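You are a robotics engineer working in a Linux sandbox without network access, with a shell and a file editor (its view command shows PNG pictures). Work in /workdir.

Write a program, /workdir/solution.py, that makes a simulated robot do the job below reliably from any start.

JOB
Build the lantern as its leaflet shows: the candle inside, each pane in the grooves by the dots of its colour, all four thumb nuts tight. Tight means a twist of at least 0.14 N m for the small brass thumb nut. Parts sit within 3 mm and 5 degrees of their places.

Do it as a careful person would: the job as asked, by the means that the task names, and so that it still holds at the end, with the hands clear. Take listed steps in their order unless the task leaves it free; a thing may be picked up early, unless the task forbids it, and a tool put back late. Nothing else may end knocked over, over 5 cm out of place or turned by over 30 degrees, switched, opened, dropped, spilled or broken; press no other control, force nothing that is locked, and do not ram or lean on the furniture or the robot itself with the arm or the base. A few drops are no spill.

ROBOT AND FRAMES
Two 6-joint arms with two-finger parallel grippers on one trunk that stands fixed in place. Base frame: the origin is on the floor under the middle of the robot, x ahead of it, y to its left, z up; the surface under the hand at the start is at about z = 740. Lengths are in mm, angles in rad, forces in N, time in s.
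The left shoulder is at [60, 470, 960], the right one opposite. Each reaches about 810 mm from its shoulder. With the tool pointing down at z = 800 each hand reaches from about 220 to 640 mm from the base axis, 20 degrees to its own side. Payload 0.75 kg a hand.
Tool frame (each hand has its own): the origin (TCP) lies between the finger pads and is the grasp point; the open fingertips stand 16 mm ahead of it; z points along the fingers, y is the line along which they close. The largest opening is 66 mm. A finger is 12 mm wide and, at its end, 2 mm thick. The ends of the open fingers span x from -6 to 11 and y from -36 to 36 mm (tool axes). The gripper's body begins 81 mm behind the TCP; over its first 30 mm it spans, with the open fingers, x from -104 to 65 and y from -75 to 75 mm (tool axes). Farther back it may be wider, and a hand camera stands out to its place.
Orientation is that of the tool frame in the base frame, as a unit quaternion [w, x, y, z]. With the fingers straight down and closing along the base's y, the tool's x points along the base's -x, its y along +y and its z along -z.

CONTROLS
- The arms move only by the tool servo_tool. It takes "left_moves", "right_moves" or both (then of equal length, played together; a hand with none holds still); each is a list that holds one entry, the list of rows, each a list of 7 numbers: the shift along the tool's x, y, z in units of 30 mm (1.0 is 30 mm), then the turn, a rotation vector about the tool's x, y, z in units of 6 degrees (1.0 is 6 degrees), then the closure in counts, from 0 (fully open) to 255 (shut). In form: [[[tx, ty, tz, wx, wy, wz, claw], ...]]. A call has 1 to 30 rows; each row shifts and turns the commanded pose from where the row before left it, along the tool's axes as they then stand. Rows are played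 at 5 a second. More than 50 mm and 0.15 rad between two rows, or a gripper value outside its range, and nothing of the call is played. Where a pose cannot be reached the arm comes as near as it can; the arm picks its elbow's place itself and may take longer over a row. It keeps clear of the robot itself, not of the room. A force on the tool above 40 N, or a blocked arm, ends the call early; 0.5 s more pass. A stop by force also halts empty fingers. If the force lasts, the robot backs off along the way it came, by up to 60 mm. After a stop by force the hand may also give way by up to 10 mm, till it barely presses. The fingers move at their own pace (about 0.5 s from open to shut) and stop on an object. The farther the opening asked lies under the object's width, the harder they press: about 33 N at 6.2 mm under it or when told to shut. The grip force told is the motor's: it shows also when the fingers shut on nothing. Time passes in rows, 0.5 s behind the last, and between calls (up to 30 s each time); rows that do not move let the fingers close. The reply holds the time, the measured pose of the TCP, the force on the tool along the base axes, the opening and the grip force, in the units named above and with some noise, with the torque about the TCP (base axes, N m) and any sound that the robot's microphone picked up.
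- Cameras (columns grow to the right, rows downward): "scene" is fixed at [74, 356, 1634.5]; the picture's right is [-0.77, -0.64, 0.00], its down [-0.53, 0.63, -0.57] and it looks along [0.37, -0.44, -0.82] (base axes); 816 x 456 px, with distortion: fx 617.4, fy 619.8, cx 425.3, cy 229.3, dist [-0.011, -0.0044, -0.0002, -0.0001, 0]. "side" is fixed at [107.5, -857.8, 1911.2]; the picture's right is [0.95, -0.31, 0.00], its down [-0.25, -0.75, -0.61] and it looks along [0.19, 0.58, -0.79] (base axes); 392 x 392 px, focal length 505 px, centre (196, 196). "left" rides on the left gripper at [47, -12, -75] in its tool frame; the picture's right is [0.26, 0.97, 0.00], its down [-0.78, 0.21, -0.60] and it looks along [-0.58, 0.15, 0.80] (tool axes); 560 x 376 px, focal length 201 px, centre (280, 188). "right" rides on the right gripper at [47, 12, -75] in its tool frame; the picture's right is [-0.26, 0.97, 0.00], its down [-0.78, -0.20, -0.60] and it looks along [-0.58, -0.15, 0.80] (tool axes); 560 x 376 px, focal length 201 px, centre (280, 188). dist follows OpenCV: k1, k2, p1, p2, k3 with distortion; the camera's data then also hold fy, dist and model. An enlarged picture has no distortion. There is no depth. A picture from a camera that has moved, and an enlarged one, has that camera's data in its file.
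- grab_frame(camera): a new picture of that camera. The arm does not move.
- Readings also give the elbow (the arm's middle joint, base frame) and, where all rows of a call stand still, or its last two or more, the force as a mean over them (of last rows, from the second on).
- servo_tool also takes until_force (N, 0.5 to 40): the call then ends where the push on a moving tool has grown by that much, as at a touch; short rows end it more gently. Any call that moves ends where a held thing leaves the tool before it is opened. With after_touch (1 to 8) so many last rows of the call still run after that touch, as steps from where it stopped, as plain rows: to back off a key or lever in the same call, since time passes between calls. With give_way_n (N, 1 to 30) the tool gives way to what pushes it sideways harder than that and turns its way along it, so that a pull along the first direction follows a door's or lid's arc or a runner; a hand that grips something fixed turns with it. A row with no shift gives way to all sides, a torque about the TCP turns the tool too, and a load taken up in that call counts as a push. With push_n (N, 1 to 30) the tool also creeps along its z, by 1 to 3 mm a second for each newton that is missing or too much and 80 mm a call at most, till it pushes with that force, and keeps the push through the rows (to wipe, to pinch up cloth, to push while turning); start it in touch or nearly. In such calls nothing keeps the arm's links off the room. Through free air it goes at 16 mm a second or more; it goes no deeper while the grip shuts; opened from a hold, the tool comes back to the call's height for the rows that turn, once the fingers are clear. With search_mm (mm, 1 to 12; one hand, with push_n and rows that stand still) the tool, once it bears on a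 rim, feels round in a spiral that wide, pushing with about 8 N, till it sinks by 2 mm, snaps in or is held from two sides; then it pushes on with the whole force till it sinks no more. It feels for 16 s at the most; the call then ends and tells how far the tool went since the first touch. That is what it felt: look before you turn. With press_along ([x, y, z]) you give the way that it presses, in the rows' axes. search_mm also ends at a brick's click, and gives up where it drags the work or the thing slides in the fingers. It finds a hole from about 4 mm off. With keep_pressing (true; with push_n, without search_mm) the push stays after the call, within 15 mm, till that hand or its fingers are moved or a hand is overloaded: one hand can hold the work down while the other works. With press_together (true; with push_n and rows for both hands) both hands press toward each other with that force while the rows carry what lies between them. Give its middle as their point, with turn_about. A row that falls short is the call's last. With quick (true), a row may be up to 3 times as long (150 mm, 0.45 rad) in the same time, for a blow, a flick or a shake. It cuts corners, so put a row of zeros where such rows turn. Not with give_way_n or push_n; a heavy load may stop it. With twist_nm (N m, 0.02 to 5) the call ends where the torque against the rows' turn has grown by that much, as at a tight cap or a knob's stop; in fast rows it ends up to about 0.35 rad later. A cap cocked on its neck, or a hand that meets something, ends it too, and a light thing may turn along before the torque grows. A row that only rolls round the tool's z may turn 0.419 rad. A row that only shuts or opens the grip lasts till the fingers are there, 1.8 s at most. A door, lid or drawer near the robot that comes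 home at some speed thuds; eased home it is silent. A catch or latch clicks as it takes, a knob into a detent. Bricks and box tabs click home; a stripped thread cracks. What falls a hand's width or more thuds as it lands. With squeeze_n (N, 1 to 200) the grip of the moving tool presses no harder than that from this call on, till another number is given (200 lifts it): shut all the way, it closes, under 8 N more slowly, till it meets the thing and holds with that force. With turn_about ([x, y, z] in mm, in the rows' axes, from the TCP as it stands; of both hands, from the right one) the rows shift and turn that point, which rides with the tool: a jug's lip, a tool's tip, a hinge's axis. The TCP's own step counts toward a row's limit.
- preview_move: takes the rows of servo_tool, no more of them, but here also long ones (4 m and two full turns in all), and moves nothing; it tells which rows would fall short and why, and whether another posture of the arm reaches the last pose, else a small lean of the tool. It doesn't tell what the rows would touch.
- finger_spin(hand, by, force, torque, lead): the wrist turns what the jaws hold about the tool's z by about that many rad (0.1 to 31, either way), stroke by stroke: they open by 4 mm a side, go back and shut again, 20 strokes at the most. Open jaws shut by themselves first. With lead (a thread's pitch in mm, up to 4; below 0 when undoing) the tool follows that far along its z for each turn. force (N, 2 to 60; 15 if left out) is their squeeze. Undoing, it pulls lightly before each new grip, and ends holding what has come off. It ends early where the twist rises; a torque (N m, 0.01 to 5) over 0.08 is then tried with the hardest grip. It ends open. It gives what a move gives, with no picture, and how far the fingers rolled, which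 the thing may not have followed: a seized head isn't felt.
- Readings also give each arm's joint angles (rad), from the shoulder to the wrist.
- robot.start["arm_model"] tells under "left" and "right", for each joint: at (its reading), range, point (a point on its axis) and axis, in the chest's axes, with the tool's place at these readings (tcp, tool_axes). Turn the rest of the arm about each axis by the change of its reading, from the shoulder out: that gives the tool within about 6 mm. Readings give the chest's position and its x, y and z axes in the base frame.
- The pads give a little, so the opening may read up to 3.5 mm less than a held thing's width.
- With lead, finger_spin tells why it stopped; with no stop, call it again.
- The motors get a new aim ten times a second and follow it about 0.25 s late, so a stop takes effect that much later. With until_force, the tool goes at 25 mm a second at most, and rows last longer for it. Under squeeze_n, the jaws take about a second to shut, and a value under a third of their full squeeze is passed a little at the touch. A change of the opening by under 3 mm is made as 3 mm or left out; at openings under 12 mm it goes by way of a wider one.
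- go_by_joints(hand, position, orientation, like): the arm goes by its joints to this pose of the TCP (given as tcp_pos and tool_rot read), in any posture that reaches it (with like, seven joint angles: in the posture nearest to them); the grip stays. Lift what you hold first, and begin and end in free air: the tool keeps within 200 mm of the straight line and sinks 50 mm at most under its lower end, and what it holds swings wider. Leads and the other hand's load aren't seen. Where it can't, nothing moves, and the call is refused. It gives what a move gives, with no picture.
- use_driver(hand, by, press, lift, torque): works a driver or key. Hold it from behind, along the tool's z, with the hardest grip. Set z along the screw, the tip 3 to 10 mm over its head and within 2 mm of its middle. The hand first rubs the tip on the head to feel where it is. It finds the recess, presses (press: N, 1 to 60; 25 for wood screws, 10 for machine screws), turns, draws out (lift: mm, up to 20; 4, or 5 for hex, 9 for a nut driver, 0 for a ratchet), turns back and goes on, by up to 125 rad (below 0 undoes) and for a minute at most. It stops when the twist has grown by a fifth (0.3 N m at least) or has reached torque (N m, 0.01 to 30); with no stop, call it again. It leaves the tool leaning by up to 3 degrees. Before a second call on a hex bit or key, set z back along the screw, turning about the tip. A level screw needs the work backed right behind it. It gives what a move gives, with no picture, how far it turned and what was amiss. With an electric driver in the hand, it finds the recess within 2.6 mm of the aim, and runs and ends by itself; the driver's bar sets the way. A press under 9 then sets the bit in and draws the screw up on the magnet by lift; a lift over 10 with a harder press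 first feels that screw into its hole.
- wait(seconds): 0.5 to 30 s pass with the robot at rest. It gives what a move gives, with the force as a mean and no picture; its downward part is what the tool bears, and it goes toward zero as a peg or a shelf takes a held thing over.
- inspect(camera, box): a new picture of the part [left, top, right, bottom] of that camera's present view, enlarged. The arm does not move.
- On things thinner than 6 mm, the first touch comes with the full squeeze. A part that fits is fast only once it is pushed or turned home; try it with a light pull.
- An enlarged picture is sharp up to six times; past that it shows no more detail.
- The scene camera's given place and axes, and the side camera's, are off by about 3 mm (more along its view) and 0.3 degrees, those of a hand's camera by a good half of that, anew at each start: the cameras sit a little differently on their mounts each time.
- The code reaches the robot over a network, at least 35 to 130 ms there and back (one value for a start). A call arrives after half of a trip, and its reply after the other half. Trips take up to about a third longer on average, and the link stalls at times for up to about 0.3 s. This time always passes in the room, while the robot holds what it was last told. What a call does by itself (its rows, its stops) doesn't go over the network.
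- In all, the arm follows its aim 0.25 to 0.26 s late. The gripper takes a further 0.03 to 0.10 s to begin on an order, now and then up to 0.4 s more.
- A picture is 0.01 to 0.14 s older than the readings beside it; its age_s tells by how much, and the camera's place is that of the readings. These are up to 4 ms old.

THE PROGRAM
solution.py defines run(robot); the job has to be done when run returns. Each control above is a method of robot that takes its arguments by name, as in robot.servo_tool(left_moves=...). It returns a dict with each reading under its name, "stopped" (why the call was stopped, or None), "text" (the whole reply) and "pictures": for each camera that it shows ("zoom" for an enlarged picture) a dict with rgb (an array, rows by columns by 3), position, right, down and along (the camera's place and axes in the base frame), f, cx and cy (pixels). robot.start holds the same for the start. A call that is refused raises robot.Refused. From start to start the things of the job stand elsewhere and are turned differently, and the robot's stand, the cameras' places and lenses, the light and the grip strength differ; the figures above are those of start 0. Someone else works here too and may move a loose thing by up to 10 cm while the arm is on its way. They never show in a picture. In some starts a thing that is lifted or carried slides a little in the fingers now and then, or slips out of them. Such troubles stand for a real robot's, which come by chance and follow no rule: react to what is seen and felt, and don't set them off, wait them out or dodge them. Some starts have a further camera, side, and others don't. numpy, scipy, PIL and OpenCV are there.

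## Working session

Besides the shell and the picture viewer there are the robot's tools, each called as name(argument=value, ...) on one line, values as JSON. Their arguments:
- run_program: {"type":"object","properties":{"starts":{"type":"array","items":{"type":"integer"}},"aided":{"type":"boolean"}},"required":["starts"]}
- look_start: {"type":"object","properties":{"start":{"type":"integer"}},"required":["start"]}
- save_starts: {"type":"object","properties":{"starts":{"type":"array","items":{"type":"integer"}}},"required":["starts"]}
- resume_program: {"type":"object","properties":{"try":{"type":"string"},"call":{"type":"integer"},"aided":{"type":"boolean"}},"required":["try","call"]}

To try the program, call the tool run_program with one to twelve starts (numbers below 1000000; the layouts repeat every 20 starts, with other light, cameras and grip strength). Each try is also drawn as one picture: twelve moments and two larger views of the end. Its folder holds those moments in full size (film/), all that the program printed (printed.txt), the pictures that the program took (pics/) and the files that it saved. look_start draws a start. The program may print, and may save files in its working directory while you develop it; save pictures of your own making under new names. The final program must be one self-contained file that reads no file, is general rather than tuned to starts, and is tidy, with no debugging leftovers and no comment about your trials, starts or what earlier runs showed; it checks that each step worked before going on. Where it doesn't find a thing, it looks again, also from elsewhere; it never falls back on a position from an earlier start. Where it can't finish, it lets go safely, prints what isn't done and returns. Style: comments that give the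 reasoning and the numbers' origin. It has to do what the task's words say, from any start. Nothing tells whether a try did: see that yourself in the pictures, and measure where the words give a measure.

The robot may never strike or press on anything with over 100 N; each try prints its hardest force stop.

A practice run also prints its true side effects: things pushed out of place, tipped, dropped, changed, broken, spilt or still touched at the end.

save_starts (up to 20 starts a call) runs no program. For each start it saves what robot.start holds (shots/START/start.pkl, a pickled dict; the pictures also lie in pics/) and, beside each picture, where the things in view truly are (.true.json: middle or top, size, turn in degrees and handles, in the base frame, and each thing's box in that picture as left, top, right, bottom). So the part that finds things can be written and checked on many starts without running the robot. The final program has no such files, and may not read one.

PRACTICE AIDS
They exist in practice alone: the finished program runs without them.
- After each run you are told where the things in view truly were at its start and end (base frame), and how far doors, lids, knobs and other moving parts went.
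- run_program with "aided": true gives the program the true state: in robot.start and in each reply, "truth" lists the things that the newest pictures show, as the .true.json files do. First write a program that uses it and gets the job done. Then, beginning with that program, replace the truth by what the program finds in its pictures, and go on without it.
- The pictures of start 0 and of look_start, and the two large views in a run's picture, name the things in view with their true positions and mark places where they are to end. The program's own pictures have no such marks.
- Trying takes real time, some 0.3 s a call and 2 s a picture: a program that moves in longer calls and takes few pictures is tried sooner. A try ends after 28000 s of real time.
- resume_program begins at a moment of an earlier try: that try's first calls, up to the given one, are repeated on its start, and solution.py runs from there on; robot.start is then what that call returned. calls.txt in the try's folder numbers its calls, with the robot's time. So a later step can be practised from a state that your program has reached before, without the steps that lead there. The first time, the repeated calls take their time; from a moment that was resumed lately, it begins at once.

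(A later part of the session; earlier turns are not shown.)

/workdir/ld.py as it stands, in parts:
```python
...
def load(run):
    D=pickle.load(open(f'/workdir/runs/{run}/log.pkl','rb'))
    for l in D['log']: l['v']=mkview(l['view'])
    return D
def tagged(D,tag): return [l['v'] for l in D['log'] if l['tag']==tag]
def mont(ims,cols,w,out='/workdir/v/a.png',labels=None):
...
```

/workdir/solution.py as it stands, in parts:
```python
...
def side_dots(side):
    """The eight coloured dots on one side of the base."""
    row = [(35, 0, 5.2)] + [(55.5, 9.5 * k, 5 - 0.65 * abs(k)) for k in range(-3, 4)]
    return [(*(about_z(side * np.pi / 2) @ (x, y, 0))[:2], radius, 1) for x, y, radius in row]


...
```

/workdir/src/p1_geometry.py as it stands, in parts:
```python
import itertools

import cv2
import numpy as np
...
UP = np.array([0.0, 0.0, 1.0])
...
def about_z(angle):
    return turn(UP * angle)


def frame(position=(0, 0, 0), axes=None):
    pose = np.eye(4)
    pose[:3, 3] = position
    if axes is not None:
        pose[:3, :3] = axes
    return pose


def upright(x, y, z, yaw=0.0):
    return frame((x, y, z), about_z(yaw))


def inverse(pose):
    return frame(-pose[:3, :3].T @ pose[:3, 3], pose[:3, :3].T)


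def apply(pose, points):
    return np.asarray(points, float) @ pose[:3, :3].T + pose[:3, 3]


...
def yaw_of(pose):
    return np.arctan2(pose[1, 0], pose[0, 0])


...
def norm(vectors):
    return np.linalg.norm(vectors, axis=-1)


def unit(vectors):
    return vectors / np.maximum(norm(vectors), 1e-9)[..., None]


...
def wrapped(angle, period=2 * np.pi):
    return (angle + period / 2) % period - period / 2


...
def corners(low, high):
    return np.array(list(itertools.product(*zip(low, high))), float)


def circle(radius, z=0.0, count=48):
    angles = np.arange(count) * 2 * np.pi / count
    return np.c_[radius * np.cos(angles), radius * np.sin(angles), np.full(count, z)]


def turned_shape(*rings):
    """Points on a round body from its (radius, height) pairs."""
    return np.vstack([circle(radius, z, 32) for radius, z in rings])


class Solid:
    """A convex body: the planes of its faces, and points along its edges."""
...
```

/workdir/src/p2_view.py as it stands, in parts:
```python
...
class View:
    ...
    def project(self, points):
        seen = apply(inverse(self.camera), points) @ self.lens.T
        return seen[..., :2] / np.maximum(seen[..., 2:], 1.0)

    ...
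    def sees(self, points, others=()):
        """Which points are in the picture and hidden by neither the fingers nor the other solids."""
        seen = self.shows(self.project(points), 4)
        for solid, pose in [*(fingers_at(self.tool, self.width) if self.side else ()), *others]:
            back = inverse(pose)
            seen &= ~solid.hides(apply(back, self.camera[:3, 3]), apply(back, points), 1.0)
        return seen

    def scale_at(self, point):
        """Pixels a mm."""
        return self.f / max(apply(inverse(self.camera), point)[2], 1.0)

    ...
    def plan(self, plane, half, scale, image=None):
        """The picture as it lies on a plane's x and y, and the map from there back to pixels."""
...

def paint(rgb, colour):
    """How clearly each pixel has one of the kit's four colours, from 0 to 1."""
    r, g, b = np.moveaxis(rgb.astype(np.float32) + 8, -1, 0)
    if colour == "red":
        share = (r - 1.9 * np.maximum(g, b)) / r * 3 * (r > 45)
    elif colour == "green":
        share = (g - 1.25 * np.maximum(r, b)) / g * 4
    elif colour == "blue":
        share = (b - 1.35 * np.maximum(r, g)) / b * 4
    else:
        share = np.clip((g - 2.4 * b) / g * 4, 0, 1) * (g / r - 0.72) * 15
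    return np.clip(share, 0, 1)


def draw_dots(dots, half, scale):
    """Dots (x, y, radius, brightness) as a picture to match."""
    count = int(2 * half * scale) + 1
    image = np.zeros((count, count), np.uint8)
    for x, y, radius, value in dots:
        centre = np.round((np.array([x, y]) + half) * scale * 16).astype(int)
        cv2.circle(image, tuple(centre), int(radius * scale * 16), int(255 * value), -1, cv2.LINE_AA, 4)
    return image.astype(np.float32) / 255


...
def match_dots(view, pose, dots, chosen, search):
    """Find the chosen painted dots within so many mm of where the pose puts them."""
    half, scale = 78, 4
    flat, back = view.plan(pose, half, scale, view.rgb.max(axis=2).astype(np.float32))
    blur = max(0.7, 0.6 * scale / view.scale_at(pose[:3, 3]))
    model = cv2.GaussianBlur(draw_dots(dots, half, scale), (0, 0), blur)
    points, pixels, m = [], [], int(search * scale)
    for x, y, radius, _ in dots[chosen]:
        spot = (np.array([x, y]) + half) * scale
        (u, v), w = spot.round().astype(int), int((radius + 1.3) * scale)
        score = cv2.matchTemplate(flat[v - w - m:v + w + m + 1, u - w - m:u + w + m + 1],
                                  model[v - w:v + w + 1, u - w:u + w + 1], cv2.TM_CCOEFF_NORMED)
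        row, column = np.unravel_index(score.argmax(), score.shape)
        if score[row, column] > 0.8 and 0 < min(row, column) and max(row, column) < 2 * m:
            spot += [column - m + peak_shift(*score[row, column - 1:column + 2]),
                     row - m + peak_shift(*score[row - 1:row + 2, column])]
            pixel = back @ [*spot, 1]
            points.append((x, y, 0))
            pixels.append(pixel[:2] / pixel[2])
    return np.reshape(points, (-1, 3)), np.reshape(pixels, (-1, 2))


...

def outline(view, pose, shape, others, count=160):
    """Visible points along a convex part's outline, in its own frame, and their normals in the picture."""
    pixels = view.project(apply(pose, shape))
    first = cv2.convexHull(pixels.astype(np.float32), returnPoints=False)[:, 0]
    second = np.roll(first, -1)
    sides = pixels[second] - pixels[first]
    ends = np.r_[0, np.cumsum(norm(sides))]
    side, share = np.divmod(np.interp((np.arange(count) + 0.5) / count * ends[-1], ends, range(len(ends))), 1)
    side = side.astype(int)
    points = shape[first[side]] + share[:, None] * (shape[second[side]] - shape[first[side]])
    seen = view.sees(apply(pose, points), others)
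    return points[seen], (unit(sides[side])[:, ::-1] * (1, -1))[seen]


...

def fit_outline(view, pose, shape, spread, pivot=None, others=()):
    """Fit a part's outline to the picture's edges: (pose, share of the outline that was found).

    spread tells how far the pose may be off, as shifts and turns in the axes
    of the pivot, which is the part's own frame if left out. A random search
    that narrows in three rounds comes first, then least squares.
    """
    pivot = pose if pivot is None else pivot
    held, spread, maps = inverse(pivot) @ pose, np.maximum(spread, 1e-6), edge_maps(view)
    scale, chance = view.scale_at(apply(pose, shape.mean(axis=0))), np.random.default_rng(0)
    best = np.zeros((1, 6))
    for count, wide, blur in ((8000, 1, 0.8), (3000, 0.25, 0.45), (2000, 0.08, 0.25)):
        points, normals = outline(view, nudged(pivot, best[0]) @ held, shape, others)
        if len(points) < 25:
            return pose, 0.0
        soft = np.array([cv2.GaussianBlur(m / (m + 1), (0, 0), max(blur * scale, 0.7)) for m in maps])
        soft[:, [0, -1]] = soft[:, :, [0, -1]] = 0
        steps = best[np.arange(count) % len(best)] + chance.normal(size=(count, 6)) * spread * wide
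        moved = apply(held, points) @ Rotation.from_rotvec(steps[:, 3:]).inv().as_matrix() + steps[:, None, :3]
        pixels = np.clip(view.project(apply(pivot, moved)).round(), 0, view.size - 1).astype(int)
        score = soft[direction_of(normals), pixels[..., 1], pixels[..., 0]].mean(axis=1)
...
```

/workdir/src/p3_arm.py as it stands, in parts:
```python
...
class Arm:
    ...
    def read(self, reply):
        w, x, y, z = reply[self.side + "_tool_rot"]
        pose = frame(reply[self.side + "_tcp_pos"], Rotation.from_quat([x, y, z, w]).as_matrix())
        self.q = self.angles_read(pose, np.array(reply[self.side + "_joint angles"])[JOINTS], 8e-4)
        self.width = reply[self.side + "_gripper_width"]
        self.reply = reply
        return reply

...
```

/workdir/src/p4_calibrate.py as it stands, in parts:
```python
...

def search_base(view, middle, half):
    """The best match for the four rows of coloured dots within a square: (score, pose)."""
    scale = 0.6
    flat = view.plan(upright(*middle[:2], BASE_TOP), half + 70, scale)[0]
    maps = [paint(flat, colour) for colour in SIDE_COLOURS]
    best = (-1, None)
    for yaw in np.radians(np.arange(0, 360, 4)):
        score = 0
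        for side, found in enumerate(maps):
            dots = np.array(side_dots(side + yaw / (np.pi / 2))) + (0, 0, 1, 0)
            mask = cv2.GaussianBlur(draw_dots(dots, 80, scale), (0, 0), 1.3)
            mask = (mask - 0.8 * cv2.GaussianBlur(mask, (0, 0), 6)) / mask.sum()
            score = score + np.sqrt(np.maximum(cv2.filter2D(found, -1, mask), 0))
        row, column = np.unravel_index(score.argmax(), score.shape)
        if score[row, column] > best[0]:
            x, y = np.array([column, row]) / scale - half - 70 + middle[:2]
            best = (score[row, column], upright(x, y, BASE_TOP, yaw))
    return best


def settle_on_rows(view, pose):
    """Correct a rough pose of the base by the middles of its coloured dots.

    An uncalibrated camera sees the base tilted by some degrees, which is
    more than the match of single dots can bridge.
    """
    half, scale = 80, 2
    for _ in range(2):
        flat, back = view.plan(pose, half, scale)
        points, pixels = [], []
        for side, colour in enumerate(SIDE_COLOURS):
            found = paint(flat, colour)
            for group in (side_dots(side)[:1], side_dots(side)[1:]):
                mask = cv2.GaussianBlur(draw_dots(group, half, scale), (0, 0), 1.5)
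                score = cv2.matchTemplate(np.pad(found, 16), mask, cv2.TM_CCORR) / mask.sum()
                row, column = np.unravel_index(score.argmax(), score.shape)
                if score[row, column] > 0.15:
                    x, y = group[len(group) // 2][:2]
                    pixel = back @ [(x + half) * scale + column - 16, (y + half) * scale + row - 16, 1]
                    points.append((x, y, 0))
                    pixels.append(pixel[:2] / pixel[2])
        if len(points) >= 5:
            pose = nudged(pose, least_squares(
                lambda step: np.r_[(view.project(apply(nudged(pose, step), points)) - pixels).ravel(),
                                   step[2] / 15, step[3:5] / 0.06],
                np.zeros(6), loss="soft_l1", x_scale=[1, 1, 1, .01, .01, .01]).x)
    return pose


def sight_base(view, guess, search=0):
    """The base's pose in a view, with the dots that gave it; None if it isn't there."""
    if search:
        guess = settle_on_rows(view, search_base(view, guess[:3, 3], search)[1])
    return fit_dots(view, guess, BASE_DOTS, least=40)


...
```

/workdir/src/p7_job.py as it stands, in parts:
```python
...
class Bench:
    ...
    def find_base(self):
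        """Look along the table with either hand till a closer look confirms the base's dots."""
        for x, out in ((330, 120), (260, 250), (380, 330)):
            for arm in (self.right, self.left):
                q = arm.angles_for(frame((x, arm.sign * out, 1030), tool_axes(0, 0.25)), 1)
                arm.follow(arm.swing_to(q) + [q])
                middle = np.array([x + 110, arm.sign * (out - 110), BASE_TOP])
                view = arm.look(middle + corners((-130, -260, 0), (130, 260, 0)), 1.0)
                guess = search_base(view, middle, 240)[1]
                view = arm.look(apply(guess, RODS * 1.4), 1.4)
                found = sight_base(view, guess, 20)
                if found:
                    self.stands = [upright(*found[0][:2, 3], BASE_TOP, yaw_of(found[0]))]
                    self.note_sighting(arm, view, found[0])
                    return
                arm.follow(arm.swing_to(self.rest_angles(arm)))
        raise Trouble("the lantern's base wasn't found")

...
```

```bash
cd /workdir && cat > src/p1b_kit.py <<'E'
# ----------------------------------------------------------------------------
# The kit, as measured in enlarged pictures
# ----------------------------------------------------------------------------

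TABLE = 740.0
BASE_TOP = TABLE + 22
ROD_TOP = TABLE + 144
HOLDER_TOP = TABLE + 26
RODS = np.array([(47, 47, 0), (-47, 47, 0), (-47, -47, 0), (47, -47, 0)], float)
SIDE_COLOURS = ("yellow", "blue", "green", "red")   # at the base's +x, +y, -x and -y
POST_LENGTH, PANE_HEIGHT, ROOF_PLATE = 108.0, 103.0, 10.0


def four_ways(points):
    """The points, and the same turned by one, two and three right angles."""
    return np.vstack([np.asarray(points, float) @ about_z(k * np.pi / 2).T for k in range(4)])


def border_dots():
    """125 gold dots, evenly spread along a square of 126 mm with 3 mm corners."""
    straight, dots = 120, []
    quarter = straight + 1.5 * np.pi
    for k in range(125):
        side, way = divmod(k * 4 * quarter / 125, quarter)
        arc = max(way - straight, 0) / 3
        spot = (60 + 3 * np.cos(arc), min(way, straight) - 60 + 3 * np.sin(arc), 1.2)
        dots.append(about_z(side * np.pi / 2) @ spot)
    return dots


# A dot is (x, y, radius). SIDE_DOTS has the eight coloured ones of each side of the base.
SIDE_DOTS = four_ways([(35, 0, 5.2)] + [(55.5, 9.5 * k, 5 - 0.65 * abs(k))
                                        for k in range(-3, 4)]).reshape(4, 8, 3)
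BASE_DOTS = np.vstack([circle(25.5, 1.5, 28), *SIDE_DOTS, border_dots()])
TEAL_DOTS = circle(38, 6.3, 16)[1::2]
ROOF_DOTS = np.vstack([TEAL_DOTS] + [circle(out, radius, 8) for out, radius in
                                     ((23.6, 5.0), (36.2, 2.2), (41.6, 3.0), (47.2, 2.1))])
FLAT = (1, 1, 0)


def post_marks():
    """Edges inside a post's outline, as (point, direction, normal of the face it is on)."""
    marks = [((9, y, z), UP, (1, 0, 0)) for y in (-1.85, 1.85) for z in np.linspace(8, 100, 16)]
    marks += [(point, np.cross(UP, point), UP) for point in circle(2.9, POST_LENGTH - 1.3, 24)[:6]]
    return four_ways(np.reshape(marks, (-1, 3))).reshape(-1, 3, 3)


@dataclass(eq=False)
class Kind:
    """A kind of part.

    level is the height of its frame's origin as it is laid out; period the turn
    after which it looks the same; cues pair a colour with points that show it.
    It is measured by its painted dots if it has them, else by its outline.
    """
    name: str
    shape: np.ndarray
    level: float
    period: float
    cues: list
    dots: np.ndarray = None
    marks: np.ndarray = None


def pane_kind(colour):
    shape = np.vstack([corners((-41, -1.5, 2.5), (41, 1.5, 100.5)),
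                       corners((-39.5, -1.2, 0), (39.5, 1.2, PANE_HEIGHT))])
    return Kind(f"{colour} pane", shape, TABLE + 6, np.pi, [
        (colour, [(x, 0, 100) for x in range(-38, 39, 19)]),
        (colour, [(x, 0, z) for x in (-37, 37) for z in (50, 70, 88)]),
        ("no " + colour, [(x, 0, 110) for x in range(-44, 45, 22)] + [(-47, 0, 100), (47, 0, 100)])])


BASE = Kind("base", corners((-66, -66, -22), (66, 66, 0)), BASE_TOP, 2 * np.pi,
            [*zip(SIDE_COLOURS, SIDE_DOTS * FLAT), ("black", four_ways([(10, 10, 0), (38, 22, 0)]))], BASE_DOTS)
ROOF = Kind("roof", corners((-66, -66, -ROOF_PLATE), (66, 66, 0)), TABLE + ROOF_PLATE, np.pi / 2,
            [("teal", np.vstack([TEAL_DOTS * 0.88, TEAL_DOTS * 1.12]) * FLAT),
             ("black", four_ways([(56, 56, 0), (56, 38, 0), (38, 56, 0)]))], ROOF_DOTS)
POST = Kind("post", np.vstack([corners((-9, -9, 2.5), (9, 9, 105.5)),
                               corners((-8.3, -8.3, 0), (8.3, 8.3, POST_LENGTH))]), TABLE + 6, np.pi / 2,
            [("brown", four_ways([(6, 6, 106)])), ("brown", four_ways([(6, 6, 26), (6, 6, 66)])),
             ("no brown", four_ways([(14, 9, 112), (14, -9, 112), (14, 0, 22)]))], marks=post_marks())
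PANES = {colour: pane_kind(colour) for colour in SIDE_COLOURS}
NUT = Kind("nut", turned_shape((9.9, 0), (9.9, 10.7), (7.5, 13.3), (4.5, 15.2), (1, 16)), TABLE, 0,
           [("brass", np.vstack([circle(7, 8, 8), circle(3, 8, 4)])), ("no brass", circle(17, 8, 12))])
CANDLE = Kind("candle", turned_shape((19, 0), (19, 22.3), (18.3, 23)), TABLE, 0,
              [("white", circle(15, 22, 12)), ("no white", circle(31, 14, 12))])
# Only the foot of the leaflet is looked for. It leans back by more than 15 degrees.
LEAFLET = Kind("leaflet", np.vstack([corners((0, -350, 0), (200, 350, 0)), corners((75, -350, 280), (200, 350, 280))]),
               TABLE, 2 * np.pi, [("white", [(2, y, 5) for y in range(-120, 121, 20)]),
                                  ("no white", [(-5, y, 0) for y in range(-120, 121, 20)]),
                                  ("white", [(x, y, 2.5 * x) for x in (15, 30) for y in (-100, 0, 100)])])


# ----------------------------------------------------------------------------
# The gripper, in the tool's frame, as seen by the other hand's camera
# ----------------------------------------------------------------------------

FINGER = Solid(np.vstack([corners((-6, 0, 16), (9, 2, 16)), corners((-29, 3, -45), (29, 29, -45)),
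                          corners((-22, 3, -73), (22, 29, -73))]))
PALM = [Solid(corners(low, high)) for low, high in (
    ((-25, -78, -97), (25, 78, -73)),       # rail
    ((20, -26, -93), (66, 26, -70)),        # camera
    ((-120, -32, -140), (30, 32, -96)),     # motor and rear bracket
    ((-45, -45, -240), (45, 45, -140)))]    # wrist
MIRRORED = np.diag([1.0, -1, 1, 1])


def fingers_at(tool, opening):
    return [(FINGER, tool @ side @ frame((0, opening / 2, 0))) for side in (np.eye(4), MIRRORED)]


E
python3 - <<'E'
p='src/p1_geometry.py'; s=open(p).read()
s=s.replace("import itertools\n","import itertools\nfrom dataclasses import dataclass\n"); open(p,'w').write(s)
p='src/p2_view.py'; s=open(p).read()
a=s.index('def paint('); b=s.index('def draw_dots(')
s=s[:a]+'''def colour_map(rgb, colour):
    """How clearly each pixel has a named colour, from 0 to 1.

    Hues are ratios of the channels, with room for the cameras' colour casts.
    Brightness is taken against the lit table, as the exposure varies.
    """
    if colour.startswith("no "):
        return 1 - colour_map(rgb, colour[3:])
    r, g, b = np.moveaxis(rgb.astype(np.float32) + 8, -1, 0)
    wood = (r > 1.1 * g) & (r < 1.6 * g) & (b < 0.7 * g) & (b > 0.45 * g) & (r > 90)
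    light = np.maximum(r, g) / (np.percentile(r[wood], 60) if wood.mean() > 0.03 else 160)
    tests = {
        "red": lambda: [(r - 1.9 * np.maximum(g, b)) / r * 3, (r - 40) / 10],
        "green": lambda: [(g - 1.25 * np.maximum(r, b)) / g * 4],
        "blue": lambda: [(b - 1.35 * np.maximum(r, g)) / b * 4],
        "yellow": lambda: [(g - 2.4 * b) / g * 4, (g / r - 0.68) * 15],
        "teal": lambda: [(np.minimum(g, b) - 1.4 * r) / g * 5],
        "brass": lambda: [(g * g / (r * b) - 1.45) * 4],
        "white": lambda: [(b / r - 0.6) * 8, (light - 0.5) * 8],
        "black": lambda: [(0.42 - light) * 10, (b / r - 0.6) * 6],
        "brown": lambda: [(0.6 - light) * 8, (r / g - 1.08) * 12],
    }[colour]()
    return np.prod(np.clip(tests, 0, 1), axis=0, dtype=np.float32)


def spot(kind, view, middle, half, yaws=None, count=1):
    """Where within a square on the table a picture shows the cues of a kind: [(score, pose)].

    The score is the geometric mean of the cues, so every one has to be there.
    """
    scale = float(np.clip(50 / half, 0.4, 1))
    shown = np.ones(view.rgb.shape[:2], np.float32)
    for solid, pose in fingers_at(view.tool, view.width) if view.side else ():
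        cv2.fillConvexPoly(shown, cv2.convexHull(view.project(apply(pose, solid.points)).astype(np.int32)), 0)
    blur = 0.6 / scale * view.scale_at((*middle[:2], kind.level))
    maps = [cv2.GaussianBlur(colour_map(view.rgb, colour) * shown, (0, 0), blur) for colour, _ in kind.cues]
    if yaws is None:
        yaws = np.arange(0, kind.period or 0.01, 0.3 if kind is POST else 0.06)
    scores = []
    for yaw in yaws:
        stand = upright(*middle[:2], kind.level, yaw)
        means = [np.mean([view.plan(frame(point), half, scale, image)[0] for point in apply(stand, points)], axis=0)
                 for image, (_, points) in zip(maps, kind.cues)]
        scores.append(np.prod(means, axis=0) ** (1 / len(means)))
    best, turned, found = np.max(scores, axis=0), np.argmax(scores, axis=0), []
    for _ in range(count):
        row, column = np.unravel_index(best.argmax(), best.shape)
        x, y = np.array([column, row]) / scale - half + middle[:2]
        found.append((float(best[row, column]), upright(x, y, kind.level, yaws[turned[row, column]])))
        cv2.circle(best, (int(column), int(row)), int(19 * scale), 0, -1)
    return found


'''+s[b:]
s=s.replace('''    """Dots (x, y, radius, brightness) as a picture to match."""''','''    """Dots as a picture to match."""''')
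s=s.replace("for x, y, radius, value in dots:","for x, y, radius in dots:").replace("int(255 * value), -1","255, -1").replace("for x, y, radius, _ in dots[chosen]:","for x, y, radius in dots[chosen]:")
s=s.replace("        spot = (np.array([x, y]) + half) * scale\n        (u, v), w = spot.round()","        place = (np.array([x, y]) + half) * scale\n        (u, v), w = place.round()").replace("            spot += [column","            place += [column").replace("                     row - m + peak","                      row - m + peak").replace("back @ [*spot, 1]","back @ [*place, 1]")
s=s.replace('''def outline(view, pose, shape, others, count=160):
    """Visible points along a convex part's outline, in its own frame, and their normals in the picture."""
''','''def outline(view, pose, kind, others, count=160):
    """Visible points on a part's outline and marks, in its own frame, and their normals in the picture."""
    shape = kind.shape
''')
s=s.replace('''    seen = view.sees(apply(pose, points), others)
    return points[seen], (unit(sides[side])[:, ::-1] * (1, -1))[seen]
''','''    along = sides[side]
    if kind.marks is not None:
        at, way, face = kind.marks.transpose(1, 0, 2)
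        facing = (unit(apply(inverse(pose), view.camera[:3, 3]) - at) * face).sum(axis=1) > 0.15
        at, way = at[facing], way[facing]
        points = np.vstack([points, at])
        along = np.vstack([along, view.project(apply(pose, at + 0.1 * way)) - view.project(apply(pose, at))])
    seen = view.sees(apply(pose, points), others)
    return points[seen], (unit(along)[:, ::-1] * (1, -1))[seen]
''')
s=s.replace("def fit_outline(view, pose, shape,","def fit_outline(view, pose, kind,").replace("@ held, shape, others)","@ held, kind, others)").replace("apply(pose, shape.mean(axis=0))","apply(pose, kind.shape.mean(axis=0))")
open(p,'w').write(s)
p='src/p4_calibrate.py'; s=open(p).read()
a=s.index('def search_base('); b=s.index('def settle_on_rows(')
s=s[:a]+s[b:]
s=s.replace("found = paint(flat, colour)","found = colour_map(flat, colour)").replace("(side_dots(side)[:1], side_dots(side)[1:])","np.split(SIDE_DOTS[side], [1])").replace("search_base(view, guess[:3, 3], search)[1]","spot(BASE, view, guess[:3, 3], search)[0][1]")
open(p,'w').write(s)
p='src/p7_job.py'; s=open(p).read()
s=s.replace("search_base(view, middle, 240)[1]","spot(BASE, view, middle, 240)[0][1]"); open(p,'w').write(s)
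E
cat >> ld.py <<'E'
import json
def layout(n):
    th={}
    for f in glob.glob(f'/workdir/shots/{n%20}/pics/000_*.true.json'):
        for t in json.load(open(f))['things']: th[(t['name'],tuple(t['centre']))]=t
    out={}
    for t in th.values():
        for key,k in KEYS.items():
            if key in t['name'] and 'holder' not in t['name']: out.setdefault(k,[]).append(upright(*t['centre'][:2],k.level,np.radians(t['yaw'])))
    return out
KEYS={'lantern base':BASE,'lantern roof':ROOF,'grooved post':POST,'small brass thumb':NUT,'battery candle':CANDLE,**{c+' pane':k for c,k in PANES.items()}}
E
cat > t2.py <<'E'
from ld import *
import time
for run,n in (('009_start5',5),('008_start14',14),('008_start16',16)):
    D=load(run); Ly=layout(n); W=D['stands'][0]@inverse(Ly[BASE][0])
    for kind in Ly:
        T=np.array([(W@p)[:2,3] for p in Ly[kind]]); good=[]; bad=[]; t=time.time()
        for v in tagged(D,'survey'):
            ray=v.camera[:3,:3]@np.linalg.solve(v.lens,[280,188,1]); mid=v.camera[:3,3]+ray*(TABLE-v.camera[2,3])/ray[2]
            for s,P in spot(kind,v,mid,200,count=len(T)+1):
                d=norm(T-P[:2,3]); k=d.argmin()
                if d[k]<15: good.append((round(s,2),round(float(d[k])),int(np.degrees(wrapped(yaw_of(P)-yaw_of(W@Ly[kind][k]),kind.period or 1e-3)))))
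                elif d[k]>30: bad.append(round(s,2))
        print(n,kind.name,good,'BAD',sorted(bad)[::-1][:3],round((time.time()-t)/10,1))
E
python3 t2.py
```

```text
5 base [(0.91, 2, 0), (0.55, 2, 0)] BAD [0.13, 0.12, 0.0] 1.1
5 post [(0.84, 13, -4), (0.58, 7, -4), (0.5, 2, -26)] BAD [0.87, 0.82, 0.81] 0.0
5 red pane [(0.73, 3, 0)] BAD [0.55, 0.51, 0.5] 0.2
5 yellow pane [(0.79, 2, 0)] BAD [0.54, 0.47, 0.44] 0.2
5 blue pane [(0.53, 14, 0)] BAD [0.57, 0.51, 0.4] 0.2
5 green pane [(0.86, 1, 0)] BAD [0.55, 0.5, 0.47] 0.2
5 candle [(0.92, 6, 0), (1.0, 1, 0)] BAD [0.67, 0.66, 0.65] 0.0
5 roof [(0.61, 2, 0), (0.55, 3, -2), (0.67, 3, -2), (0.48, 2, 0)] BAD [0.27, 0.26, 0.25] 0.2
5 nut [(0.94, 3, 0), (0.95, 1, 0), (0.93, 0, 0), (0.84, 1, 0), (0.82, 7, 0), (0.93, 2, 0), (0.9, 4, 0), (0.92, 1, 0)] BAD [0.85, 0.81, 0.8] 0.0
14 base [(0.92, 2, 0), (0.84, 1, 0)] BAD [0.18, 0.16, 0.01] 1.0
14 post [(0.69, 14, -34), (0.55, 1, 4), (0.59, 1, -13), (0.52, 13, -17)] BAD [0.81, 0.77, 0.76] 0.0
14 red pane [(0.78, 1, 1)] BAD [0.57, 0.57, 0.55] 0.2
14 yellow pane [(0.78, 1, 1)] BAD [0.41, 0.41, 0.41] 0.2
14 blue pane [(0.69, 2, 1), (0.67, 3, 1)] BAD [0.42, 0.36, 0.1] 0.3
14 green pane [(0.85, 3, 1)] BAD [0.43, 0.43, 0.42] 0.3
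14 candle [(1.0, 1, 0), (1.0, 2, 0)] BAD [0.65, 0.65, 0.64] 0.0
14 roof [(0.32, 2, 2), (0.57, 2, 2), (0.68, 1, 0), (0.34, 2, 0), (0.22, 1, 0)] BAD [0.28, 0.27, 0.25] 0.2
14 nut [(0.6, 10, 0), (0.94, 3, 0), (0.93, 3, 0), (0.93, 1, 0), (0.83, 4, 0), (0.95, 2, 0), (0.78, 3, 0), (0.93, 1, 0), (0.86, 3, 0)] BAD [0.9, 0.83, 0.81] 0.0
16 base [(0.91, 1, -1), (0.42, 0, -1)] BAD [0.18, 0.15, 0.14] 1.1
16 post [] BAD [0.82, 0.76, 0.74] 0.0
16 red pane [] BAD [0.55, 0.54, 0.53] 0.2
16 yellow pane [] BAD [0.53, 0.49, 0.47] 0.3
16 blue pane [] BAD [0.53, 0.52, 0.4] 0.3
16 green pane [] BAD [0.52, 0.49, 0.49] 0.2
16 candle [(1.0, 2, 0), (0.7, 6, 0), (0.99, 0, 0)] BAD [0.65, 0.65, 0.65] 0.0
16 roof [(0.84, 2, 0), (0.4, 2, 0), (0.49, 1, 2), (0.61, 2, 2)] BAD [0.25, 0.23, 0.19] 0.2
16 nut [(0.92, 2, 0), (0.74, 3, 0), (0.94, 2, 0), (0.94, 2, 0), (0.93, 2, 0), (0.93, 1, 0), (0.93, 0, 0)] BAD [0.83, 0.8, 0.79] 0.0
```

```bash
cd /workdir && python3 - <<'E'
from ld import *
ims=[]
for run,idx in (('009_start5',(1,6,9)),('008_start14',(5,6)),('008_start16',(1,5))):
    s=tagged(load(run),'survey')
    for i in idx:
        v=s[i]; ims.append(v.rgb)
        ims.append((np.dstack([colour_map(v.rgb,c) for c in ('brown','brass','white')])*255).astype(np.uint8))
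mont(ims,4,400)
E
```

```text
(no output)
```

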